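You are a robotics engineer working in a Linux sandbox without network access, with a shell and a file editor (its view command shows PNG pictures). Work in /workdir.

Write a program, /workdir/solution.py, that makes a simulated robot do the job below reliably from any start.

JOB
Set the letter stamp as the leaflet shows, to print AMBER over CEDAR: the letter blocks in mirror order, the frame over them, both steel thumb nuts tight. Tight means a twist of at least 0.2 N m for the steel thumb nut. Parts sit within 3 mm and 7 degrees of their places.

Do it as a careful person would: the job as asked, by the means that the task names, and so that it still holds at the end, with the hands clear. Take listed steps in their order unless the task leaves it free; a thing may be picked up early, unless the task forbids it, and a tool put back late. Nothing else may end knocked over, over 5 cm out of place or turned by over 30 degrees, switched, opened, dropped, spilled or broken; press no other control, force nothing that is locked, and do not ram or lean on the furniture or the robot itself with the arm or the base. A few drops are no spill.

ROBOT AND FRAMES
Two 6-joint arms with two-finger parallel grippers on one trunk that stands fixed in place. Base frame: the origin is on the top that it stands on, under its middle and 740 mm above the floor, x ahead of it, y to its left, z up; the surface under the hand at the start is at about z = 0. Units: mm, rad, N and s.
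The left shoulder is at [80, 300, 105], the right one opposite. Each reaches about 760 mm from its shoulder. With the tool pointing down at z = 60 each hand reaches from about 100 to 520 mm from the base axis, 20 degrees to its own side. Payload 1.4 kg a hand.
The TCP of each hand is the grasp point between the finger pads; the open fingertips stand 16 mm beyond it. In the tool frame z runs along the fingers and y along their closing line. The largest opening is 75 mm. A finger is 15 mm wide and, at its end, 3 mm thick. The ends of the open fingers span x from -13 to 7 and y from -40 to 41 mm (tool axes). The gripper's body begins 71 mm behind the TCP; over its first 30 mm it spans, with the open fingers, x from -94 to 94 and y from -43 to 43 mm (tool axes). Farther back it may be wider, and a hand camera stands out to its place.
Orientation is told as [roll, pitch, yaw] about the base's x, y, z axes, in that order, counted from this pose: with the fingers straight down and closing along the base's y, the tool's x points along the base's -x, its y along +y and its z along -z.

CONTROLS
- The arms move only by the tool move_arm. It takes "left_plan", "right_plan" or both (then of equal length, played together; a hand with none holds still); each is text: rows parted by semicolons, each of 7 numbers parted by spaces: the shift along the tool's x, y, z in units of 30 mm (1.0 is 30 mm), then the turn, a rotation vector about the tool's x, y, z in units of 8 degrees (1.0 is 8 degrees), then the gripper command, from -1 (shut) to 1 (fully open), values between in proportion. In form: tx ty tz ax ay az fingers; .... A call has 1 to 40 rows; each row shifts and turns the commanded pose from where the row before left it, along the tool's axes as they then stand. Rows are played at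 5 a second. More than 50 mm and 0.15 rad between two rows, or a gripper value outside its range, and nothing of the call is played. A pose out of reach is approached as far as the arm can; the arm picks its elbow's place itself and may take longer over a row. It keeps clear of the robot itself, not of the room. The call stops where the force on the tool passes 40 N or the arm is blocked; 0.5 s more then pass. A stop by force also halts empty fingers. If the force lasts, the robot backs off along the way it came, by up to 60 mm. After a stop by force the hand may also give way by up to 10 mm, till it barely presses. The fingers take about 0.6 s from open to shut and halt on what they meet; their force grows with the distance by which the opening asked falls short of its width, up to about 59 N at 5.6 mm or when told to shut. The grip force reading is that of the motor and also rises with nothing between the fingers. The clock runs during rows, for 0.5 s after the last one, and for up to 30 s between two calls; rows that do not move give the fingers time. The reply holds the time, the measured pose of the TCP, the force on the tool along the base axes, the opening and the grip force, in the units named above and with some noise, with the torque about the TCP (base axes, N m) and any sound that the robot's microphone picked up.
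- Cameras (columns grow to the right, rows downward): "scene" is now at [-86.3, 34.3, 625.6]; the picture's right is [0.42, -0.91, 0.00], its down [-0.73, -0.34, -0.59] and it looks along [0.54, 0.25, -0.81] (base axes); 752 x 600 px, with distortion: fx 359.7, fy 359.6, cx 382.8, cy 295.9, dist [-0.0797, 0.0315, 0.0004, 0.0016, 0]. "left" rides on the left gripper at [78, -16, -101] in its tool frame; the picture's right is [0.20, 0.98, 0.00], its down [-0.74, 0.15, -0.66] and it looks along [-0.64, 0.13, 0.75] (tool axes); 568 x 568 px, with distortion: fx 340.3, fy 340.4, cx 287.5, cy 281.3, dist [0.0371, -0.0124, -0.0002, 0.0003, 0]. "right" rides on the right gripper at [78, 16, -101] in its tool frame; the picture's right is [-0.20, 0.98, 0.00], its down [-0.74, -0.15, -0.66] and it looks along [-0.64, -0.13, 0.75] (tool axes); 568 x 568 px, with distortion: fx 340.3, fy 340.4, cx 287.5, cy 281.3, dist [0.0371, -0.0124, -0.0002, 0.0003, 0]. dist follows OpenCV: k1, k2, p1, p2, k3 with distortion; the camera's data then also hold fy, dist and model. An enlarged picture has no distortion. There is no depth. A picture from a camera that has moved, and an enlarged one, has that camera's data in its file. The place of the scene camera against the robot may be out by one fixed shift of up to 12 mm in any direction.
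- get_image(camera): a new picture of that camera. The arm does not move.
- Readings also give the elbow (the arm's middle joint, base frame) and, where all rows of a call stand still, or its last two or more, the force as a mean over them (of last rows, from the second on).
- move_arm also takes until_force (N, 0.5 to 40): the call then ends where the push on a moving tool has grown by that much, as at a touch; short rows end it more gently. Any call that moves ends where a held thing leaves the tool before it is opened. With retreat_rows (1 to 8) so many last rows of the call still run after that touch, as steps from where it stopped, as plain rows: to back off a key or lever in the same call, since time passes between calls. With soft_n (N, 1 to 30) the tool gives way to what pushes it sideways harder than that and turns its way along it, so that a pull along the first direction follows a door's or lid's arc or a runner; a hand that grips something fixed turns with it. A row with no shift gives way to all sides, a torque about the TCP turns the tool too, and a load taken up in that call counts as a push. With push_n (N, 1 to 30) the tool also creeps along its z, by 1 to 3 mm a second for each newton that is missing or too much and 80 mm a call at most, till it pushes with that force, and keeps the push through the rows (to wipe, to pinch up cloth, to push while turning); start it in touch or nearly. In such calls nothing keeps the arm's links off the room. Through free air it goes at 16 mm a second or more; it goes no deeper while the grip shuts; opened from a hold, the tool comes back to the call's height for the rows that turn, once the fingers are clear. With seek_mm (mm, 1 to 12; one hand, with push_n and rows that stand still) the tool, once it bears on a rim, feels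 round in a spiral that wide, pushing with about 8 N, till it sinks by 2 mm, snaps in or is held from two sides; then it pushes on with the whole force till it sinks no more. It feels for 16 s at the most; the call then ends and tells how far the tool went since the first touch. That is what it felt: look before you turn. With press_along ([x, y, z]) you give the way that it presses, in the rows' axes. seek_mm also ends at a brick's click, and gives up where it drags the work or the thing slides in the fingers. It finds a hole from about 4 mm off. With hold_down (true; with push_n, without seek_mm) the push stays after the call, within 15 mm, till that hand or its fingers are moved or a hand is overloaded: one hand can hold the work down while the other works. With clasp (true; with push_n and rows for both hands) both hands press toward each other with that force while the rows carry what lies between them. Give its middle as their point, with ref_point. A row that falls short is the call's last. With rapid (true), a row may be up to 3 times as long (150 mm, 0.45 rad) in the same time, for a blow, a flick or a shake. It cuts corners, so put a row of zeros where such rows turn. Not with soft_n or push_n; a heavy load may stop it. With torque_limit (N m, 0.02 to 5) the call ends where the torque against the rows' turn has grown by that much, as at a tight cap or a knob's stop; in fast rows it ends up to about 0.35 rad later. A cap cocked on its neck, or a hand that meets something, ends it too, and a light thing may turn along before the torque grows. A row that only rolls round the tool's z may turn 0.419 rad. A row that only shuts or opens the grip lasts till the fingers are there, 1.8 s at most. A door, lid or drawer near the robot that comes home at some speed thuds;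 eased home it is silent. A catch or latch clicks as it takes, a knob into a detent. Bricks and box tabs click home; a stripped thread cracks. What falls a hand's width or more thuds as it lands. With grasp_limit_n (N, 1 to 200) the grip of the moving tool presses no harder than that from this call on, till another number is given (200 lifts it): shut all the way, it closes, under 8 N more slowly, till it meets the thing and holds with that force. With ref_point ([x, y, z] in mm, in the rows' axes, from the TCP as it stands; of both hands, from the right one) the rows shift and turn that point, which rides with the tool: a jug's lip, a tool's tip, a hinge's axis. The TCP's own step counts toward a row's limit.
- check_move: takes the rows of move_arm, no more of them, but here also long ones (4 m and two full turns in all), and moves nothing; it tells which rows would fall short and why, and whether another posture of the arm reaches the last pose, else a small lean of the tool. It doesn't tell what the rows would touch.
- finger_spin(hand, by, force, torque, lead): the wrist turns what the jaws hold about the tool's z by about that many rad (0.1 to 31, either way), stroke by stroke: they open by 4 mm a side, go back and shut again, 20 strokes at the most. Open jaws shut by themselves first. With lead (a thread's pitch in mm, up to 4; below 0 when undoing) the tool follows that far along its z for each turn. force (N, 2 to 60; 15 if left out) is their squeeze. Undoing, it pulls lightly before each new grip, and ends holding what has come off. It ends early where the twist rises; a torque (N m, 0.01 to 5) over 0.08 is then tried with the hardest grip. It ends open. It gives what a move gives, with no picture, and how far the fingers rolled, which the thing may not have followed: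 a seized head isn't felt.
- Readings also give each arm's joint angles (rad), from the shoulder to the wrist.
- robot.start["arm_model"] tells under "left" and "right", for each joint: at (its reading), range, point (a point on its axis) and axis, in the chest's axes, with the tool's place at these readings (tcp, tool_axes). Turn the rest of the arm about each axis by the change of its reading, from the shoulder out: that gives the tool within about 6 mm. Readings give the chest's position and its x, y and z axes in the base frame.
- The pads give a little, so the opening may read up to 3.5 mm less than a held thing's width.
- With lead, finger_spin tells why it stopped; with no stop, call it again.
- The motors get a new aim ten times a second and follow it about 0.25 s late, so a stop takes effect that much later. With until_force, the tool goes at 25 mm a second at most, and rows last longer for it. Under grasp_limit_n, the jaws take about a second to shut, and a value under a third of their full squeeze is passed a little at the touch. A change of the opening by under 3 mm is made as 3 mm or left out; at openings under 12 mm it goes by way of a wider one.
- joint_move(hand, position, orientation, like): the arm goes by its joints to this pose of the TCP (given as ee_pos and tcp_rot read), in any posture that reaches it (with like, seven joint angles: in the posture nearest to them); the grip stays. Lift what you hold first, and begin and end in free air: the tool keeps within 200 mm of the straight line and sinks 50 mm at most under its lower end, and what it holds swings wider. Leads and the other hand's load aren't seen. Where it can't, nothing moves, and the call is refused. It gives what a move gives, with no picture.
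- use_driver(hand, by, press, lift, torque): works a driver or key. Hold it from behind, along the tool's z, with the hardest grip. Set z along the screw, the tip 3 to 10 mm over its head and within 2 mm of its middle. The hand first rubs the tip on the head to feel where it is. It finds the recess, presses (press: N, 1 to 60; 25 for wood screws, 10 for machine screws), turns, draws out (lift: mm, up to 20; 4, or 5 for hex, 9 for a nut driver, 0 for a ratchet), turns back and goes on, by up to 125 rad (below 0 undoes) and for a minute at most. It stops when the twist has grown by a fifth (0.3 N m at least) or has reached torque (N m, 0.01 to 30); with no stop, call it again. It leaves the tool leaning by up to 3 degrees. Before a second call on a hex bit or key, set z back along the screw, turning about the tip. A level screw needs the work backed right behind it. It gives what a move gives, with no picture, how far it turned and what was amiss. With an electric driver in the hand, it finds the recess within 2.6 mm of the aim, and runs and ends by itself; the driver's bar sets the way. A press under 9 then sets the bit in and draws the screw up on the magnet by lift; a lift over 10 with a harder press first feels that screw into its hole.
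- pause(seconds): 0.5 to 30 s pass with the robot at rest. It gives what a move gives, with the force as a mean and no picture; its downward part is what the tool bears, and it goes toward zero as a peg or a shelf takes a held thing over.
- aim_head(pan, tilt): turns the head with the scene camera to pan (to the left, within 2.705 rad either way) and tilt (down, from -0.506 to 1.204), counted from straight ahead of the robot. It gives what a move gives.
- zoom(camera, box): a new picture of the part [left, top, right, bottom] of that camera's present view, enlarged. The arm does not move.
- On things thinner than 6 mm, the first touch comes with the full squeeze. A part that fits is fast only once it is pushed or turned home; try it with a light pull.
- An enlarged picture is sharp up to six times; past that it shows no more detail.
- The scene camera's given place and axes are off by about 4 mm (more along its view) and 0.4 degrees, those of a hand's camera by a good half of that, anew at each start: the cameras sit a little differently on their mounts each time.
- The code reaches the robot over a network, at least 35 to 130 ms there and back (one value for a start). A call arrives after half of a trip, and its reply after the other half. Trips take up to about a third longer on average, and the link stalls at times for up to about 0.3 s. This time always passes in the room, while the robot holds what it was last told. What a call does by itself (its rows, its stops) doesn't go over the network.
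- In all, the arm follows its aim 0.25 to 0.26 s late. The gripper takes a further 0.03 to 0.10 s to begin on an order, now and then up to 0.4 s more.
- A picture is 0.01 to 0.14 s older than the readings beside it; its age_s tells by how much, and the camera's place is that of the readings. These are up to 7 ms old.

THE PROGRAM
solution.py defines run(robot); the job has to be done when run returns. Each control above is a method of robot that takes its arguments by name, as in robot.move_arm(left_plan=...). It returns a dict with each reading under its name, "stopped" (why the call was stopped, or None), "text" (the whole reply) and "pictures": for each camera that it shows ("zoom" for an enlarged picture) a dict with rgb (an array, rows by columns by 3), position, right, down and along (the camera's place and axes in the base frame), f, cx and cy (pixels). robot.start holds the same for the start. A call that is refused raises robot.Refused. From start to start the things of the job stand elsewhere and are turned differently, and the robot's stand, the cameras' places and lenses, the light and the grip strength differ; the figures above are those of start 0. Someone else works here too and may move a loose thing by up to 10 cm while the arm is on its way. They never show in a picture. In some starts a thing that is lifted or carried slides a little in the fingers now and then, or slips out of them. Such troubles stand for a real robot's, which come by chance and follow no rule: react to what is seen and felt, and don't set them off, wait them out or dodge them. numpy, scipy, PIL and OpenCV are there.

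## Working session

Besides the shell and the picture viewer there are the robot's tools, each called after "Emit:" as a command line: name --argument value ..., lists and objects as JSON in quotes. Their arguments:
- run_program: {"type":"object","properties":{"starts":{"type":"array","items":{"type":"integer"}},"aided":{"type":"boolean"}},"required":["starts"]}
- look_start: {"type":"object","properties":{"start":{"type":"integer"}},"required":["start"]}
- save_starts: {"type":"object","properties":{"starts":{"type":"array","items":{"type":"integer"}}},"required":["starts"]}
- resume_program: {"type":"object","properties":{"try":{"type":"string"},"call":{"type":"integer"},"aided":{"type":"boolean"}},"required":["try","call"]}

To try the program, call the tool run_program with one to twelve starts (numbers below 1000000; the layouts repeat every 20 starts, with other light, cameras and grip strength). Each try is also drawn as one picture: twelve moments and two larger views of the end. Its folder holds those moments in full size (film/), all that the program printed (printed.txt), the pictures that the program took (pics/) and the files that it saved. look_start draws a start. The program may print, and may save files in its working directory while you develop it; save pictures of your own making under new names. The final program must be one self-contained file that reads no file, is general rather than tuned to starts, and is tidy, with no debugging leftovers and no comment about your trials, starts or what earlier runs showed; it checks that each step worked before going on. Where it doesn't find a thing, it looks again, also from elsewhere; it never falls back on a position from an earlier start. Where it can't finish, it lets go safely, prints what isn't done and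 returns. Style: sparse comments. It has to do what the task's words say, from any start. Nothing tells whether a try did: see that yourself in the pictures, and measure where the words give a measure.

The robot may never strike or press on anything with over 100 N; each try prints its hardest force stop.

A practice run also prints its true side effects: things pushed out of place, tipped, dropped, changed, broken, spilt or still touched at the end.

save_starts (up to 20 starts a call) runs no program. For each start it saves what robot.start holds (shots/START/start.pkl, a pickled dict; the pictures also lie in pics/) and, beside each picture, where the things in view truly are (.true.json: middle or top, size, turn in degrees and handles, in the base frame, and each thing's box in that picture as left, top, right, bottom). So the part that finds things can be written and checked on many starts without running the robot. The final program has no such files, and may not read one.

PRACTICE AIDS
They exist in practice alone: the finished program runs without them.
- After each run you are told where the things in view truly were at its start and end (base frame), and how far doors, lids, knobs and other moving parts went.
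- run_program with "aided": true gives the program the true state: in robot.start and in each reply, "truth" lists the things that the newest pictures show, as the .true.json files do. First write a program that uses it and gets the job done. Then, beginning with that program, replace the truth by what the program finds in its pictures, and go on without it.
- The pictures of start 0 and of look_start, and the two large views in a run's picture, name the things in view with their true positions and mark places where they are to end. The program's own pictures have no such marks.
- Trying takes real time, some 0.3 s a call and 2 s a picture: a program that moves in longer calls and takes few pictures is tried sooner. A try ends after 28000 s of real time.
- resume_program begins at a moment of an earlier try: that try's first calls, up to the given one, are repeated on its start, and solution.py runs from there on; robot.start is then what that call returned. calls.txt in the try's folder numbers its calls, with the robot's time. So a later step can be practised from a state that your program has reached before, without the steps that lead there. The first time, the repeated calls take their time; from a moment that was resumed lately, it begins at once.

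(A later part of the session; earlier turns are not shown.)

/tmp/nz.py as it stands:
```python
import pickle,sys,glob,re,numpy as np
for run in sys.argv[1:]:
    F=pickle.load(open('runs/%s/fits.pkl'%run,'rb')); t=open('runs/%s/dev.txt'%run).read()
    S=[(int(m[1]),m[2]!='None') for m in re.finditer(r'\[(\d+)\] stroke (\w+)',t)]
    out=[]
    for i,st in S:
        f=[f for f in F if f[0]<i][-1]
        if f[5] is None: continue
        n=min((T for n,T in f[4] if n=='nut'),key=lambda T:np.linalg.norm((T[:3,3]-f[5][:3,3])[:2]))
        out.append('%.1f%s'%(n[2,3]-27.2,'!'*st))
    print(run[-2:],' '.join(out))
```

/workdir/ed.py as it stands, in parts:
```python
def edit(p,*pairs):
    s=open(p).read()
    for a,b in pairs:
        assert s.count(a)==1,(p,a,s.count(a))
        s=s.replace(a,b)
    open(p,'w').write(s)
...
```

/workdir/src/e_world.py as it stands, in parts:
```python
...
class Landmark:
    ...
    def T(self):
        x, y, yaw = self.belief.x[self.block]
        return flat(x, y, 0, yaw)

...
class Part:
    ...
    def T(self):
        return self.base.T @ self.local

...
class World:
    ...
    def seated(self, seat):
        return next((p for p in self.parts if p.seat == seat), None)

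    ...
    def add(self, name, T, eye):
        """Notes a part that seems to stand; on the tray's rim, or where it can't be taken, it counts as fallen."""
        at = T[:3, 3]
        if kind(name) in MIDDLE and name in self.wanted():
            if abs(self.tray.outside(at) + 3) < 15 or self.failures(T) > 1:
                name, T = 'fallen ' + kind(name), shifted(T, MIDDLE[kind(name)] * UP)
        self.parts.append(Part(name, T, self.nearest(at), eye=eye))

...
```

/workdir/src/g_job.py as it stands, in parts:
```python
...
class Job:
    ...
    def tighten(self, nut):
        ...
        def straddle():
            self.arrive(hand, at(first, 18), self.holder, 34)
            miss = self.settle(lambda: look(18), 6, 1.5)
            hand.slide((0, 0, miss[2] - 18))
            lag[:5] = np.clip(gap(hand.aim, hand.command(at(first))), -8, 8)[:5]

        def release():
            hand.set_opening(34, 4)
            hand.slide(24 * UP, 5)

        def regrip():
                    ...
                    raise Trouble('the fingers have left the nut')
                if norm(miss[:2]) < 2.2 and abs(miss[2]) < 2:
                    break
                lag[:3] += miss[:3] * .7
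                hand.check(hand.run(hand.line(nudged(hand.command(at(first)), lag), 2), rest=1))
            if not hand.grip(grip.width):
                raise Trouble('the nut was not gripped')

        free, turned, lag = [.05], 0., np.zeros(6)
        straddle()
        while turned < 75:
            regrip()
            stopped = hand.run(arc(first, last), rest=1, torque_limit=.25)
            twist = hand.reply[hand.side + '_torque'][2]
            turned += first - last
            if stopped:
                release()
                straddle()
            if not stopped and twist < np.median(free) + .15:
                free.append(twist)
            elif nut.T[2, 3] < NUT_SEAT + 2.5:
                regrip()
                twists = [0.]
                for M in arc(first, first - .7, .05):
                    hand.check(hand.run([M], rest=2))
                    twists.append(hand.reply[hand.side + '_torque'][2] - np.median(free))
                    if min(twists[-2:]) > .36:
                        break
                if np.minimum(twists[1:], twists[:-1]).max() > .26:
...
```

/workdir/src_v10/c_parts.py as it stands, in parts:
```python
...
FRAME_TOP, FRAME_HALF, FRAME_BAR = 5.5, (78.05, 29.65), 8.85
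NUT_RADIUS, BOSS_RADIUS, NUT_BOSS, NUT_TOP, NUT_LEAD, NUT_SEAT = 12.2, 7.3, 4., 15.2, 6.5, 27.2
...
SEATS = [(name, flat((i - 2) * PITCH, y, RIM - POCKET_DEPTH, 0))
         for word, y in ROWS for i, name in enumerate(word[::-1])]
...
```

```bash
cd /workdir && cat src/c_parts.py src/f_plan.py
```

```text
# ---------------------------------------------------------------- the parts (origins: middle of the underside)

ROWS = (('AMBER', 17.03), ('CEDAR', -17.03))
PITCH, RIM, POCKET_DEPTH, STUD_X, STUD_TOP = 15.63, 21., 9., 64., 40.
HOLDER_HALF, TRAY_HALF, TRAY_FLOOR, TRAY_PITCH = (82., 36.), (159.7, 88.75), 6.2, 42.
RAILS, RAILS_AT = 18.2, (-60., 47.)
LETTER_TOP, GLYPH_TOP = 24.1, 26.4
FRAME_TOP, FRAME_HALF, FRAME_BAR = 5.5, (78.05, 29.65), 8.85
NUT_RADIUS, BOSS_RADIUS, NUT_BOSS, NUT_TOP, NUT_LEAD, NUT_SEAT = 12.2, 7.3, 4., 15.2, 6.5, 27.2
MIDDLE = {'letter': 13., 'nut': 9.6}
TIP = 14.8


# Outlines of the raised letters as they print, in tenths of a millimetre.
GLYPHS = {
    'A': '-13,62 -52,-62 -30,-62 -20,-30 20,-30 30,-62 52,-62 13,62 | 0,40 14,-10 -14,-10',
    'B': '-52,62 -52,-62 14,-62 39,-54 52,-30 47,-10 28,3 42,15 45,36 33,57 8,62'
         '| -26,42 10,42 20,35 20,21 8,13 -26,13 | -26,-7 14,-7 27,-17 27,-34 12,-42 -26,-42',
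    'C': '3,62 -21,57 -40,43 -52,12 -50,-22 -37,-47 -18,-59 6,-62 30,-56 44,-44 52,-28 33,-19 21,-37 3,-42 '
         '-16,-35 -28,-13 -28,14 -17,35 2,42 21,37 31,23 50,28 41,48 25,59',
    'D': '-52,62 -52,-62 0,-62 28,-54 46,-34 52,0 46,34 28,54 0,62'
         '| -27,42 -2,42 18,33 28,12 28,-12 18,-33 -2,-42 -27,-42',
    'E': '48,62 -52,62 -52,-62 52,-62 52,-42 -25,-42 -25,-9 43,-9 43,11 -25,11 -25,42 48,42',
    'K': '-52,62 -52,-62 -29,-62 -29,-17 -15,-5 26,-62 52,-62 2,9 48,62 23,62 -29,6 -29,62',
    'L': '-52,62 -52,-62 52,-62 52,-42 -23,-42 -23,62',
    'M': '-52,62 -52,-62 -33,-62 -33,38 -7,-62 7,-62 33,38 33,-62 52,-62 52,62 24,62 0,-27 -24,62',
    'P': '-52,62 -52,-62 -25,-62 -25,-18 12,-18 36,-12 50,7 51,33 37,55 10,62 | -25,42 8,42 22,35 25,22 21,9 8,2 -25,2',
    'R': '-52,62 -52,-62 -28,-62 -28,-15 -1,-15 26,-62 52,-62 22,-10 40,2 47,25 42,47 27,59 5,62'
         '| -28,42 6,42 19,37 23,24 19,11 6,5 -28,5',
    'T': '52,62 -52,62 -52,42 -13,42 -13,-62 13,-62 13,42 52,42',
}


class Letter(Shape):
    """A letter block: a foot, a narrower body and on it the black letter in mirror image."""

    FACE = np.array([(x, y, LETTER_TOP) for x in np.arange(-6, 6.1, .6) for y in np.arange(-6.9, 7, .6)])

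    def __init__(self, outlines):
        half = [(9.9, .35), (9.95, 8.4), (7.4, 8.5), (7.4, LETTER_TOP - .2)]
        profile = half + [(-y, z) for y, z in half[::-1]]
        edges = [((-6.45, y, z), (6.45, y, z)) for y, z in profile]
        for x in (-6.45, 6.45):
            edges += loop([(x, y, z) for y, z in profile])
        boxes = [((-6.45, -9.9, .35), (6.45, 9.9, 8.4)), ((-6.45, -7.4, .35), (6.45, 7.4, LETTER_TOP - .2))]
        spots = grid((-6.5, 6.5), (0,), 12, -1) + grid((0,), (-10, 10), 4, -1) + grid((0,), (0,), GLYPH_TOP, -1)
        super().__init__(edges, boxes, spots=spots)
        self.top = GLYPH_TOP
        self.rough = Shape(edges, boxes + [((-5.2, -6.2, 9), (5.2, 6.2, GLYPH_TOP))], spots=spots)
        rings = [np.array([p.split(',') for p in ring.split()], int) * (-1, 1) for ring in outlines.split('|')]
        self.mask = cv2.fillPoly(np.zeros((160, 160), np.uint8), [(ring + 80).astype(np.int32) for ring in rings], 1)
        self.core = cv2.erode(self.mask, np.ones((5, 5), np.uint8))
        self.walls = np.concatenate([loop(ring / 10) for ring in rings])

    def inked(self, P, eye, mask=None):
        """Whether the lines of sight through the points P cross the raised letter."""
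        slope = (eye - P)[:, :2] / np.maximum(eye[2] - P[:, 2:], 1e-3)
        levels = np.linspace(LETTER_TOP, GLYPH_TOP, 5) - P[:, 2:]
        cells = np.clip(np.rint((P[:, None, :2] + slope[:, None] * levels[..., None]) * 10) + 80, 0, 159).astype(int)
        return (self.mask if mask is None else mask)[cells[..., 1], cells[..., 0]].any(1)

    def hides(self, P, eye):
        return super().hides(P, eye) | self.inked(P, eye, self.core)

    def outline(self, eye):
        along = self.walls[:, 1] - self.walls[:, 0]
        facing = ((eye[:2] - self.walls[:, 0]) * along[:, ::-1] * (-1, 1)).sum(1) > 0
        z = np.where(facing, LETTER_TOP, GLYPH_TOP)[:, None, None] * np.ones((2, 1))
        return np.concatenate([self.edges, np.concatenate([self.walls, z], 2)])

    def likeness(self, view, T):
        """How well the top looks like this letter, up to 1."""
        P = self.FACE[view.shows(view.project(apply(T, self.FACE)), 4)]
        if len(P) < 100:
            return 0.
        uv = view.project(apply(T, P))
        if (view.sample(view.colour('brass'), uv) > 0).mean() > .5:
            return 0.
        grey = view.sample(view.grey, uv)
        light = np.clip(grey - np.percentile(grey, 20), 0, .45)
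        return float(-standard(light) @ standard(self.inked(P, apply(inv(T), view.T[:3, 3])) * 1.))

    def front(self, view, T, others):
        """From -1 to 1: how plainly the red name of the letter shows on its back or, as it should, on its front."""
        P = np.array([(x, y, z) for x in np.linspace(-4, 4, 9) for y in (-7.5, 7.5) for z in np.linspace(12, 21, 7)])
        P = P[self.rough.visible(P, view, T, others)]
        red = view.sample(view.colour('red'), view.project(apply(T, P))) > 0
        return float(np.clip(-np.sign(P[red, 1]).sum() / 6, -1, 1))


def standard(values):
    values = values - values.mean()
    return values / (norm(values) + 1e-6)


def letter_guesses(view, middle, half, scale=1.5):
    """Where letters may stand round a point at the level of their tops, each with its likeliest names and poses."""
    plan, n = view.plan(middle, half + 12, scale), int(12 * scale)
    X, Y = np.meshgrid(np.arange(-n, n + 1) / scale, np.arange(n, -n - 1, -1) / scale)
    kinds, scores, grey = [], [], plan.grey - plan.grey.mean()
    for yaw in np.radians(np.arange(0, 360, 15)):
        U = flat(*middle[:2], middle[2] - GLYPH_TOP, yaw)
        P, eye = np.stack([X, Y, 0 * X + GLYPH_TOP], -1).reshape(-1, 3) @ U[:3, :3], apply(inv(U), view.T[:3, 3])
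        body = Shape(boxes=[((-6.2, -7.2, LETTER_TOP - 5), (6.2, 7.2, LETTER_TOP))]).hides(2 * P - eye, eye)
        area = body.reshape(X.shape).astype(np.float32)
        mean, square, free = (cv2.filter2D(a, -1, area / area.sum()) for a in (grey, grey ** 2, np.float32(plan.free)))
        weight = (free > .9) / np.sqrt((abs(square - mean ** 2) + .1 ** 2) * area.sum())
        for name, letter in LETTERS.items():
            kernel = area.copy()
            kernel[area > 0] = -standard(letter.inked(P[body], eye) * 1.)
            kinds.append((name, yaw))
            scores.append((cv2.filter2D(grey, -1, kernel) * weight).astype(np.float16))
    scores = np.array(scores)
    best, places = scores.max(0).astype(np.float32), []
    while best.max() > .5 and len(places) < 30:
        v, u = np.unravel_index(best.argmax(), best.shape)
        cv2.circle(best, (int(u), int(v)), int(11 * scale), 0., -1)
        v, u = max(0, v - 2), max(0, u - 2)
        near, guesses = scores[:, v:v + 5, u:u + 5], {}
        for k in np.argsort(-near.max((1, 2)))[:12]:
            dv, du = np.unravel_index(near[k].argmax(), near[k].shape)
            x, y, z = plan.on_level((u + du, v + dv), middle[2])[0]
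            guesses.setdefault((kinds[k][0], round(kinds[k][1] / 1.6 + .4)), flat(x, y, z - GLYPH_TOP, kinds[k][1]))
        places.append([(name, T) for (name, _), T in guesses.items()][:4])
    return places


def outline_guesses(shape, view, middle, half, yaws, count):
    """The likeliest poses of a part with a flat top round a point at the level of that top."""
    lid = Shape(shape.edges[(shape.edges[..., 2] == shape.top).all(1)])
    plan = view.plan(middle, half + abs(lid.edges).max(), 1.5)
    poses = variants(pose(middle - shape.top * UP), yaws)
    found = search_edges(lid, poses, plan, half, slack=2, keep=count, each=count)
    return [flat(*T[:3, 3], yaw_of(T)) for T in found]


def holder_shape():
    edges = rectangle(0, 0, 82, 36, RIM) + rectangle(0, 0, 82, 36, 5) + uprights(82, 36, 5, RIM)
    for _, y in ROWS:
        for i in range(5):
            edges += rectangle((i - 2) * PITCH, y, 7, 10.5, RIM)
    for x in (-STUD_X, STUD_X):
        edges += circle(x, 0, 3, STUD_TOP, 8)
    spots = (grid(np.linspace(-77, 77, 10), (-32, 32), RIM, 1) + grid((-77, -47, 47, 77), (-18, 0, 18), RIM, 1)
             + grid(np.linspace(-77, 77, 6), (-43, 43), RIM, -1) + grid((-89, 89), np.linspace(-30, 30, 6), RIM, -1))
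    return Shape(edges, [((-82, -36, 5), (82, 36, RIM))], [(x, 0, 3, RIM, STUD_TOP) for x in (-STUD_X, STUD_X)], spots)


def frame_shape():
    (x, y), z = FRAME_HALF, FRAME_TOP
    edges = rectangle(0, 0, x, y, z) + rectangle(0, 0, x, y, 0)
    for s in (-1, 1):
        edges += rectangle(0, s * 17.05, 38.7, 8.2, z) + circle(s * STUD_X, 0, 3.3, z, 10)
    boxes = [((-x, -y, 0), (-38.7, y, z)), ((38.7, -y, 0), (x, y, z)), ((-x, -FRAME_BAR, 0), (x, FRAME_BAR, z)),
             ((-x, -y, 0), (x, -25.25, z)), ((-x, 25.25, 0), (x, y, z))]
    spots = grid((-72, -48, 48, 72), (-22, 22), z, -1) + grid((-45, -15, 15, 45), (0,), z, -1)
    return Shape(edges, boxes, spots=spots)


def nut_shape():
    edges = circle(0, 0, NUT_RADIUS, NUT_TOP, 16) + circle(0, 0, 3, NUT_TOP, 8)
    boxes = [((-a, -b, NUT_BOSS), (a, b, NUT_TOP)) for a, b in ((8.4, 8.4), (11, 4.5), (4.5, 11))]
    return Shape(edges, boxes, [(0, 0, NUT_RADIUS, NUT_BOSS, NUT_TOP)], grid((-6, 6), (-6, 6), NUT_TOP, -1))


def fallen_letter_shape():
    """Any letter block in any pose, with its origin in its middle."""
    spots = [(x, y, z, 1) for z in (11, 16, 21) for x, y in itertools.product((-6.5, 6.5), (-5, 0, 5))]
    spots += [(x, y, z, 1) for z in (10, 22) for x, y in itertools.product((-4.5, 0, 4.5), (-7.5, 7.5))]
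    spots += grid((-6.5, 6.5), (-7, 0, 7), 4, 1) + grid((-4, 0, 4), (-10, 10), 4, 1)
    spots += grid((-4, 0, 4), (-7, -2, 2, 7), .3, 1) + grid((-4, -1.5, 1.5, 4), (-5, 0, 5), GLYPH_TOP + .1, -1)
    letter = LETTERS['A'].rough
    return Shape.joined([(Shape(letter.edges, letter.boxes, spots=spots), pose((0, 0, -MIDDLE['letter'])))])


def fallen_nut_shape():
    """A nut in any pose, with its origin in the middle of its head."""
    half = (NUT_TOP - NUT_BOSS) / 2
    posts = [(0, 0, NUT_RADIUS, -half, half), (0, 0, BOSS_RADIUS, -half - NUT_BOSS, -half)]
    edges, boxes, frames = [], [], []
    for _, _, r, z0, z1 in posts:
        edges += circle(0, 0, r, z0) + circle(0, 0, r, z1)
        boxes += [((-.97 * r, -.2 * r, z0), (.97 * r, .2 * r, z1))] * 8
        frames += [flat(0, 0, 0, a) for a in np.arange(8) * math.pi / 8]
    edges += circle(0, 0, 3, half, 8) + circle(0, 0, 3, -half - NUT_BOSS, 8)
    rings = ((5, half), (9.5, half), (NUT_RADIUS, 0), (9.5, -half), (5, -half - NUT_BOSS))
    return Shape(edges, boxes, posts, [(*p, 1) for r, z in rings for p, _ in circle(0, 0, r, z, 12)], frames)


def dark_end(name, view, T):
    """How well the dark in a picture agrees with the bore of a fallen nut or the top of a fallen letter, up to 1."""
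    eye = apply(inv(T), view.T[:3, 3])
    if name == 'fallen nut':
        z = (NUT_TOP if eye[2] > 0 else 0) - MIDDLE['nut']
        rings = np.array([circle(0, 0, r, z, 8) for r in (1.2, 5)])[:, :, 0]
        inner, outer = np.median(view.sample(view.grey, view.project(apply(T, rings))), axis=1)
        return float(np.clip((outer - inner) / .35, 0, 1)) if abs(eye[2]) > .3 * norm(eye) else .8
    P = FALLEN[name].spots[FALLEN[name].visible(FALLEN[name].spots[:, :3], view, T, None)]
    uv = view.project(apply(T, P[:, :3]))
    red = view.sample(view.tone[..., 0], uv)
    dark = red < red.max(initial=0) - .85
    top = dark[P[:, 3] < 0]
    return max(0., 1 - 5 * dark[P[:, 3] > 0].sum() / (len(P) + 1)) * (min(1., 4 * top.mean()) if len(top) > 9 else 1.)


def attitudes(step, spins):
    """Turns that point a part's axis every way, step rad apart."""
    return [turn(heading * UP) @ turn((0, tilt, 0)) @ turn((spin - heading) * UP)
            for tilt in np.linspace(0, math.pi, round(math.pi / step) + 1)
            for heading in np.linspace(0, 2 * math.pi, max(1, round(2 * math.pi * math.sin(tilt) / step)), False)
            for spin in spins]


def lying(*ways):
    """Turns that tip a part onto a face and then turn it through a span about the upright, both in degrees."""
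    return [turn(rad(yaw) * UP) @ turn(np.radians(tip)) for tip, span in ways for yaw in range(0, span, 30)]


def tray_shape():
    x, y = TRAY_HALF
    spots = grid(np.linspace(-140, 140, 8), (-70, -33, 14, 70), TRAY_FLOOR, 1)
    for out, z, sign in ((-2.5, 11, 1), (2.5, 0, -1), (8, 0, -1)):
        spots += grid(np.linspace(-150, 150, 9), (-y - out, y + out), z, sign)
        spots += grid((-x - out, x + out), np.linspace(-80, 80, 9), z, sign)
    boxes = [((-x, -y, 1.4), (5 - x, y, 11)), ((x - 5, -y, 1.4), (x, y, 11)), ((-x, -y, 1.4), (x, 5 - y, 11)),
             ((-x, y - 5, 1.4), (x, y, 11)), ((-x, -y, 1.4), (x, y, TRAY_FLOOR))]
    return Shape(rectangle(0, 0, x, y, 11) + rectangle(0, 0, x, y, 1.4), boxes, spots=spots)


def finger_shape(opening):
    """The outlines of the open fingers as their own camera sees them."""
    back = np.array([(7.3, 2.2, TIP - 1), (7.9, 6.8, -14), (8.85, 16.6, -40)])
    pad = np.array([(7, 0, TIP), (-5.7, 0, TIP), (-34.2, 0, -25)])
    lines = [(line + (0, opening / 2, 0)) * (1, s, 1) for line in (back, pad) for s in (-1, 1)]
    return Shape([edge for line in lines for edge in zip(line, line[1:])])


def finger_hulls(opening):
    sections = [[(x, y + opening / 2, z) for x in xs for y in (0, thick)] for xs, thick, z in
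                (((-5.7, 7.3), 2.5, TIP), ((-26.5, 7.9), 6.8, -14), ((-56, 11), 25, -55))]
    hulls = [np.array(a + b) * (1, s, 1) for a, b in zip(sections, sections[1:]) for s in (-1, 1)]
    return hulls + [box_corners((-70, -62, -95), (18, 62, -56))]


LETTERS = {name: Letter(outlines) for name, outlines in GLYPHS.items()}
HOLDER, FRAME, NUT, TRAY = holder_shape(), frame_shape(), nut_shape(), tray_shape()
RAIL_BARS = Shape(boxes=[((x - 5, -35, 0), (x + 5, 31, RAILS)) for x in (-55, 55)])
STUDS = Shape(boxes=[((x - 4, -4, 0), (x + 4, 4, STUD_TOP)) for x in (-STUD_X, STUD_X)])
TABLE = Shape(boxes=[((-999, -999, -99), (999, 999, 0))])
FALLEN = {'fallen letter': fallen_letter_shape(), 'fallen nut': fallen_nut_shape()}
SHAPES = dict(LETTERS, frame=FRAME, nut=NUT, **FALLEN)
ATTITUDES = {'fallen letter': attitudes(rad(25), np.radians(range(0, 180, 30))), 'fallen nut': attitudes(rad(20), (0,))}
RESTING = {'fallen letter': lying(((0, 0, 0), 180), ((180, 0, 0), 180), ((0, 90, 0), 360), ((99, 0, 0), 360)),
           'fallen nut': lying(((0, 0, 0), 1), ((180, 0, 0), 1), ((0, 90, 0), 360))}
SEATS = [(name, flat((i - 2) * PITCH, y, RIM - POCKET_DEPTH, 0))
         for word, y in ROWS for i, name in enumerate(word[::-1])]
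SEATS += [('frame', flat(0, 0, RIM + .4, 0))] + [('nut', flat(x, 0, NUT_SEAT, 0)) for x in (-STUD_X, STUD_X)]


# ---------------------------------------------------------------- grips and routes

CLEAR = 52.
LEANS = (0, -7, 7, -14, 14, -21, 21)


class Grip:
    """A way to hold a part: the tool's pose in the part's axes, with the fingertips at a height."""

    def __init__(self, width, height, yaw, lean, offset=.8, depth=0.):
        self.width, self.opening, self.lean, self.cost = width, min(75., width + 12), lean, (lean / 12) ** 2
        self.T = hand_down(0, 0, height, rad(yaw)) @ pose(R=turn((0, rad(lean), 0))) @ pose((offset, 0, depth - TIP))


def letter_grips(yaws=(0, 90, 180, 270), neighbours=()):
    """The fingers have to pass the letter's neighbours on the sides given."""
    profile = np.concatenate([np.linspace((7.3, 0, TIP), (7.9, 0, -14), 30),
                              np.linspace((-5.7, 0, TIP), (-26.5, 0, -14), 30)])
    grips = []
    for yaw, lean, offset in itertools.product(yaws, LEANS, (1.2, 3.5, -1.2) if neighbours else (1.2,)):
        grip = Grip(13 if yaw % 180 else 15, LETTER_TOP - 10.3 + abs(lean) / 14, yaw, lean, offset)
        grip.cost += abs(offset - 1.2) / 8
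        P = apply(grip.T, profile)
        for side in neighbours:
            reach = (side * P[P[:, 2] < LETTER_TOP - 3.3, 0]).max()
            grip.cost += 2 * max(0., reach - (PITCH - 8.2)) ** 2 + 2 * (side * grip.T[0, 0] > 0)
        grips.append(grip)
    return grips


def frame_grips(room):
    """The fingertips reach below the frame as far as there is room under it."""
    return [Grip(2 * FRAME_HALF[1], 6.5 * abs(math.sin(rad(lean))) - min(4.5, room - .8), yaw, lean)
            for yaw in (0, 180) for lean in range(-24, 25, 4)]


def fallen_grips(name):
    """Grips from all round, each with the tilt from which the part still drops onto its foot."""
    for lean, depth in itertools.product(range(-180, 180, 5), (5.5, 3.5, 1.5)):
        steep = abs(lean) <= 70
        if kind(name) == 'nut':
            ways = [(25.4, 0., yaw, 24) for yaw in range(0, 360, 20)]
        else:
            ways = ([(15, 3.5 + depth / 4, yaw, 18) if steep else (20, -5., yaw, 18) for yaw in (0, 180)]
                    + [(13, 2. * steep, yaw, 28) for yaw in (90, 270)])
        for width, height, yaw, tilt in ways:
            grip = Grip(width, height, yaw, lean, 0., depth)
            grip.cost = (5.5 - depth) / (1 if kind(name) == 'nut' else 3)
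            yield grip, tilt
        for end in (-1, 1) if kind(name) == 'letter' and lean % 15 == 0 else ():
            # Held by its ends, a letter can only be laid on its side.
            grip = Grip(GLYPH_TOP, 0, 0, lean, 0., depth)
            grip.T, grip.lean, grip.cost = pose(R=turn((end * math.pi / 2, 0, 0))) @ grip.T, 90, 3 - depth / 3
            yield grip, 1


BAR_GRIPS = [Grip(2 * FRAME_BAR, .8 + 6.5 * abs(math.sin(rad(lean))), yaw, lean) for yaw in (0, 180) for lean in LEANS]
NUT_GRIPS = [Grip(25.4, NUT_BOSS + 1.5, yaw, lean) for yaw in range(0, 360, 30) for lean in LEANS]


class Leg:
    """One carry: which hand takes the part how, and where to."""

    def __init__(self, cost=math.inf, hand=None, grip=None, goal=None, last=True):
        self.cost, self.hand, self.grip, self.goal, self.last = cost, hand, grip, goal, last


class Planner:
    def __init__(self, world):
        self.world, self.setbacks = world, []

    def strain(self, hand, T, rise=26., obstacles=None):
        """The cost of working at T: high near the joints' limits, near other things and where it went wrong before."""
        if hand.chain.solve(T)[1] < -.1:
            return math.inf
        M = hand.command(T)
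        margin = min(hand.chain.solve(shifted(M, z * UP))[1] for z in (-3, rise))
        if margin < .045:
            return math.inf
        again = sum(math.exp(-norm(gap(U, T) / (25, 25, 99, .2, .2, .2)) ** 2) for U in self.setbacks)
        room = self.world.clearance(T, obstacles)
        return (max(0., .2 - margin) / .08) ** 2 + (max(0., 20 - room) / 7) ** 2 + 3 * again

    @staticmethod
    def crowding(T, grip, others):
        """The cost of the fingers' coming near other parts as they close at T."""
        P = np.concatenate([(FINGER + (0, width / 2, 0)) * (1, side, 1)
                            for width in (grip.width, grip.opening) for side in (-1, 1)])
        short = max(0., 2.5 - others.distance(apply(T, P)))
        return short * min(3 * short, 8.)

    def leg(self, part, start, goals, grips, busy, limit=math.inf):
        best, others = Leg(limit), self.world.around(part)
        for hand, grip in itertools.product(self.world.hands, sorted(grips, key=lambda g: g.cost)):
            cost = grip.cost + 3. * (busy not in (None, hand))
            cost += self.strain(hand, start @ grip.T) if cost < best.cost else 0
            cost += self.crowding(start @ grip.T, grip, others) if cost < best.cost else 0
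            for goal in goals:
                total = cost + .3 * norm(gap(goal, start)[3:])
                total += self.strain(hand, goal @ grip.T) if total < best.cost else 0
                if total < best.cost:
                    best = Leg(total, hand, grip, goal)
        return best

    def route(self, part, goals, grips, any_grips, busy):
        """The next leg towards one of the goals; it may be to a stop where the part is gripped anew."""
        best = self.leg(part, part.T, goals, grips, busy)
        for angle in (-90, 90, -120, 120, -60, 60, -150, 150) if best.cost > 10 and part.name in LETTERS else ():
            stop = part.T @ flat(0, 0, 0, rad(angle))
            first = self.leg(part, part.T, [stop], any_grips, busy, best.cost - 9)
            if first.hand:
                second = self.leg(part, stop, goals, grips, first.hand, best.cost - 9 - first.cost)
                if second.hand:
                    best = Leg(first.cost + 9 + second.cost, first.hand, first.grip, stop, False)
        return best

    def free_places(self, part, obstacles):
        """Level places with nothing near, best first, and what speaks against each."""
        world, places = self.world, []
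        for x, y in itertools.product(range(130, 500, 30), range(-300, 301, 30)):
            p = np.array([x, y, world.ground((x, y, 0))])
            ring = p + [(r * math.cos(a), r * math.sin(a), 4) for r in (0, 14, 28) for a in np.arange(12) * math.pi / 6]
            if (p[2] < RIM and obstacles.distance(ring) > 3 and world.before_leaflet(p) > 50
                    and world.off_clutter(p[None]) > 45):
                places.append(((max(0., world.nearest(p).outside(p)) / 40) ** 2 + norm(p - part.T[:3, 3]) / 150, p))
        return sorted(places, key=lambda place: place[0])[:30]

    def pick_ups(self, part, obstacles, busy):
        """For each hand the best ways to pick up a fallen part and let it go upright, on its side or on its head:
        their cost, the grip, the hand's lean as it lets go, and the quarter turns that are then left."""
        best = collections.defaultdict(lambda: (80,))
        for grip, tilt in fallen_grips(part.name):
            T = part.T @ grip.T
            if T[2, 2] > -.78 or T[2, 0] < -.37:
                continue
            crowding = self.crowding(T, grip, obstacles) + grip.cost + 12 * (1 + T[2, 2]) + 20 * min(0., T[2, 0]) ** 2
            for hand in self.world.hands:
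                strain = None
                for left, lean in itertools.product((0, -1, 1, 2), (0, -14, 14, -28, -38, -44)):
                    askew = abs(wrap(grip.lean - 90 * left - lean, 360)) / (20 if left else tilt)
                    cost = crowding + 4 * askew ** 2 + (lean / 30) ** 2 + 3. * (busy is not hand) + 25 * abs(left)
                    if askew <= 1 and cost < best[hand, left, lean][0]:
                        strain = self.strain(hand, T, 22, obstacles) if strain is None else strain
                        if cost + strain < best[hand, left, lean][0]:
                            best[hand, left, lean] = cost + strain, hand, grip, lean, left
        return sorted((way for way in best.values() if way[1:]), key=lambda way: way[0])

    def righting(self, part, busy):
        """The leg that stands a fallen part up in a free place, or lays it where that can be done next."""
        best, obstacles = Leg(), self.world.obstacles(part)
        places = self.free_places(part, obstacles)
        for first, hand, grip, lean, left in self.pick_ups(part, obstacles, busy)[:8]:
            for (second, place), yaw in itertools.product(places, np.radians(range(0, 360, 30))):
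                goal = hand_down(*place, yaw) @ pose(R=turn((0, rad(lean), 0)) @ grip.T[:3, :3].T)
                goal[2, 3] += place[2] - apply(goal, part.shape.edges)[..., 2].min()
                cost = first + second
                cost += self.strain(hand, goal @ grip.T, 22, obstacles) if cost < best.cost else 0
                cost += self.crowding(goal @ grip.T, grip, obstacles) if cost < best.cost else 0
                if left and cost < best.cost:
                    again = pose(place) @ Grip(0, 6, deg(yaw) + 180 * (left > 0), 30).T
                    cost += min(self.strain(other, again, 22, obstacles) for other in self.world.hands)
                if cost < best.cost:
                    best = Leg(cost, hand, grip, goal, not left)
        return best

    def stroke(self, nut, busy):
        """The hand that can turn a nut best, and the yaws between which it can."""
        for limit in (4, 8, 16):
            ways = []
            for hand in self.world.hands:
                run = []
                for yaw in hand.polar(nut)[0] + np.radians(np.arange(-105, 106, 5)):
                    easy = self.strain(hand, flat(*nut[:3, 3], yaw) @ NUT_GRIPS[0].T, 14) < limit
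                    run = run + [yaw] if easy else []
                    if run and yaw - run[0] > .9:
                        ways.append((min(yaw - run[0], 3.) + .5 * (hand is busy), hand, yaw, max(run[0], yaw - 3.3)))
            if ways:
                return max(ways, key=lambda way: way[0])[1:]
        raise Trouble('no hand has room to turn the nut')
```

```bash
cd /workdir && ls runs | tail -30; ./py /tmp/nz.py $(ls runs | grep -E "^05[01]_start") 2>&1 | cut -c1-260
```

```text
048_start61
048_start72
048_start73
048_start75
049_start60
049_start61
050_start61
051_start62
051_start63
051_start64
051_start65
051_start66
051_start67
051_start68
051_start69
051_start70
051_start71
051_start74
051_start76
052_start68
053_start63
054_start64
055_start62
056_start51
057_start51
058_start64
059_start51
060_start62
061_start51
062_start44
61 
62 7.1 7.2 6.7 5.8 5.4 5.4 4.9 4.0 3.9 3.5 2.5 2.5 1.6 1.6! 6.5 6.1 6.1 5.9 5.6 5.4 4.9 4.8 4.5 4.3 3.9 3.5 3.3 2.9 2.9 2.7 2.5 2.2 1.7 1.7 1.4 0.9 0.8 0.7 0.2!
63 6.7 6.7 6.3 5.8 5.3 4.9 4.5 3.9 3.6 2.8 2.9 2.2 1.8 1.3! 6.9 7.0 6.4 6.1 5.6 5.1 4.7 4.2 3.2 3.2 2.8 2.3 1.8 1.5!
64 6.0 6.2 5.7 4.7 4.7 4.3 3.8 3.3 2.8 2.4 2.0 0.8 0.8 0.4! 7.4 7.4 7.0 7.0 6.8 6.6 6.4 6.0 6.1 5.9 5.7 5.1 5.0 4.9 4.6 4.4 4.1 4.0 3.6 3.2 3.1 3.1 2.9 2.6 2.3 2.1 1.9!
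65 6.8 6.7 6.0 6.1 5.5 5.2 4.4 4.4 3.9 3.5 3.1 2.3 2.4 1.9 1.4! 7.2 7.2 7.1 6.8 6.5 6.5 6.2 6.0 5.8 5.6 5.3 5.2 5.0 4.7 4.7 4.5 4.3 4.2 3.9 3.8 3.4 3.3 3.2 3.0 2.8 2.7 2.4 2.1 2.1 1.9 1.7 1.3!
66 6.4 6.6 6.3 5.7 5.4 4.9 4.1 4.1 3.7 3.3 2.7 1.9 1.9 0.9! 5.7 4.9 5.2 4.6 4.1 3.7 3.1 3.2 2.3 1.9 1.5 1.0 0.6 0.1!
67 5.7 5.6 5.8 5.3 5.1 4.8 4.5 4.3 7.0 6.9 6.9 6.6 6.3 5.9 5.4 5.2 4.8 4.7 3.7 3.5 3.4 3.4 3.4 3.1! 2.9! 3.3! 3.3! 3.3! 3.4! 3.4! 3.5! 3.5! 3.7! 3.8! 3.7! 3.7! 3.8! 3.7! 3.8! 3.7! 3.8! 3.8! 3.6! 3.7! 3.8! 3.8! 2.5! 6.3 6.4 6.0 5.5 5.0 4.6 4.2 3.6 3.3 2.8 2.4 2
68 6.6 6.6 6.3 5.8 5.4 4.8 4.4 4.0 3.1 3.1 2.6 2.2 1.7 1.2! 6.2 6.1 6.1 6.0 6.0 5.8 5.7 5.5 5.5 5.3 5.3 5.2 5.0 4.9 4.7 4.6 4.5 4.3 4.2 4.1 3.9 3.8 3.7 3.6 3.6 3.4 3.3 3.1 2.9 2.8 2.8 2.7 2.5 2.4 2.2 2.2 2.0 1.9 1.8 1.7 1.5 1.4 1.3 1.1 1.0 0.9 0.7 0.7 0.5 0.4 
69 6.1 6.2 5.7 5.7 5.1 4.7 4.2 3.8 3.3 2.3 2.3 2.0 1.5 1.1! 6.4 6.3 5.8 5.4 4.9 4.4 3.9 3.5 3.1 2.2 2.1 1.8 1.3 0.9!
70 6.7 6.5 6.5 6.2 6.0 5.7 5.5 5.4 5.1 4.8 4.6 4.4 4.1 4.1 3.5 3.6 3.2 2.9 2.8 2.5 2.4 2.2 2.0 1.7 1.3 1.4 1.0! 6.4 6.5 5.9 5.5 5.0 4.6 4.1 3.7 2.8 2.7 2.3 1.9 1.4 1.0!
71 6.6 6.6 6.4 6.1 5.7 5.0 5.1 4.6 4.3 3.9 3.5 3.2 2.8 2.1 2.1 1.8 1.5 1.3! 6.0 5.9 6.2 5.8 4.7 4.3 4.5 4.1 3.6 3.2 2.6 1.7 1.7 1.2!
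74 6.4 6.2 5.8 5.4 5.0 4.5 4.0 3.5 3.0 2.5 2.1 1.7 1.3 0.8! 6.1 6.1 5.6 5.1 4.8 4.4 3.8 3.4 3.0 2.5 2.1 1.5 1.1 0.6!
76 7.2 6.9 6.8 6.4 5.5 5.6 5.0 4.6 4.2 3.8 3.4 2.4 2.5 1.9! 6.6 6.6 6.6 6.2 5.4 5.3 4.7 4.3 3.9 3.5 2.5 2.5 2.1 1.6!
```

```bash
cd /workdir && cat > /tmp/e.py <<'E'
from ed import edit
edit('src/g_job.py',
("""        free, turned, lag = [.05], 0., np.zeros(6)
        straddle()
        while turned < 75:
""","""        frame, free, turned, stops, lag = self.world.seated(10), [.05], 0., 0, np.zeros(6)
        straddle()
        while turned < 75 and stops < 6:
"""),
("""            if stopped:
                release()
                straddle()
""","""            if stopped:
                stops += 1
                release()
                straddle()
"""),
("elif nut.T[2, 3] < NUT_SEAT + 2.5:","elif nut.T[2, 3] < frame.T[2, 3] + FRAME_TOP + 3.5:"),
("""                    release()
                    return self.tight.add(nut.seat)
""","""                    release()
                    frame.local, nut.local = (SEATS[part.seat][1] for part in (frame, nut))
                    return self.tight.add(nut.seat)
"""))
E
PYTHONPATH=. ./py /tmp/e.py && ./build.sh && cp -r src src_v11 && sed -n 305,366p src/e_world.py; cat src/a_geom.py | head -60
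```

```text
                levels = (RAILS,)
            else:
                levels = (TRAY_FLOOR,) if self.tray.outside(U[:3, 3]) < 0 else (0.,)
            if z in levels:
                yield U

    def identify(self, guesses, view, part=None):
        """The name and pose that fit best among some guesses for one part, if any fits well."""
        best, others = (0., None), self.around(part)
        for rank, (name, T) in enumerate(guesses):
            covariance = doubt((2, 2, .05, 1e-4, 1e-4, 1e-4 if name == 'nut' else .1))
            level = flat(*T[:3, 3], yaw_of(T))
            fit = best_fit(name, view, list(self.rests(name, level, view.T[:3, 3])) or [level], covariance, others)
            fit = best_fit(name, view, [fit.T], covariance, others)
            if name == 'frame' and fit.support < .85:
                aslant = frame_aslant(view, T, fit.T, others)
                fit = aslant if aslant.support > fit.support + .05 else fit
            likeness, front = 1., 0.
            if name in LETTERS:
                likeness, front = SHAPES[name].likeness(view, fit.T), SHAPES[name].front(view, fit.T, others)
            if name == 'nut':
                upended = [shifted(fit.T, z * UP) @ pose(R=turn((math.pi, 0, 0))) for z in (5.6, MIDDLE['nut'])]
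                likeness = dark_end('fallen nut', view, shifted(fit.T, MIDDLE['nut'] * UP))
                likeness *= best_fit('fallen nut', view, upended, covariance, others).support < fit.support
            expected = part is not None and name == part.name and norm(gap(fit.T, part.T)[3:]) < .5
            if expected and fit.support > .86:
                likeness = max(likeness, .75)
            if fit.support > .74 and fit.count > (50 if name == 'frame' else 20) and likeness > .55:
                score = likeness + fit.support + .1 * expected + .15 * front
                best = max(best, (score, (name, fit.T)), key=lambda b: b[0])
            elif fit.support < .55 and name in LETTERS and rank == 0:
                break
        return best[1]

    def gather(self, view, middle, half):
        """Adds the loose parts that a picture shows within half mm of a place."""
        def at(z):
            return np.r_[middle[:2], z]

        places = letter_guesses(view, at(30), half)
        if 'frame' in self.missing():
            places.insert(0, [('frame', T) for T in outline_guesses(FRAME, view, at(22), half, steps(1.57, .05), 3)])
        if 'nut' in self.missing():
            places += [[('nut', T)] for T in outline_guesses(NUT, view, at(20), half, (0,), 8)]
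        for guesses in places:
            printed = self.before_leaflet(apply(guesses[0][1], (0, 0, 20))) < 12
            found = None if printed or self.taken(*guesses[0], 5) else self.identify(guesses, view)
            if found and not self.taken(*found, 9):
                self.add(*found, view.T[:3, 3])

    def add(self, name, T, eye):
        """Notes a part that seems to stand; on the tray's rim, or where it can't be taken, it counts as fallen."""
        at = T[:3, 3]
        if kind(name) in MIDDLE and name in self.wanted():
            if abs(self.tray.outside(at) + 3) < 15 or self.failures(T) > 1:
                name, T = 'fallen ' + kind(name), shifted(T, MIDDLE[kind(name)] * UP)
        self.parts.append(Part(name, T, self.nearest(at), eye=eye))

    def taken(self, name, T, within):
        """Whether another part is known to be there, or the frame over it; a nut on a stud is not loose."""
        if kind(name) == 'nut' and STUDS.distance(apply(inv(self.holder.T), T[None, :3, 3]) * (1, 1, 0)) < 6:
            return True
"""Sets a letter stamp to print AMBER over CEDAR: letter blocks, locking frame, two thumb nuts."""
import cmath
import collections
import itertools
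import math

import cv2
import numpy as np
from scipy.spatial.transform import Rotation

rad, deg = math.radians, math.degrees
UP = np.array([0., 0., 1.])
TOOL_DOWN = np.diag([-1., 1., -1.])


# ---------------------------------------------------------------- poses

def pose(p=(0, 0, 0), R=None):
    T = np.eye(4)
    T[:3, 3] = p
    if R is not None:
        T[:3, :3] = R
    return T


def turn(v):
    return cv2.Rodrigues(np.asarray(v, float))[0]


def turn_vector(R):
    return Rotation.from_matrix(R[:3, :3]).as_rotvec()


def flat(x, y, z, yaw):
    return pose((x, y, z), turn((0, 0, yaw)))


def hand_down(x, y, z, yaw):
    return pose((x, y, z), turn((0, 0, yaw)) @ TOOL_DOWN)


def inv(T):
    return pose(-T[:3, :3].T @ T[:3, 3], T[:3, :3].T)


def apply(T, P):
    return np.asarray(P, float) @ T[:3, :3].T + T[:3, 3]


def shifted(T, d):
    return pose(T[:3, 3] + d, T[:3, :3])


def nudged(T, d):
    """T shifted by d[:3] and turned about its own origin by d[3:], in the outer axes."""
    return pose(T[:3, 3] + d[:3], turn(d[3:]) @ T[:3, :3])


def gap(A, B):
    """The nudge that takes B to A."""
```

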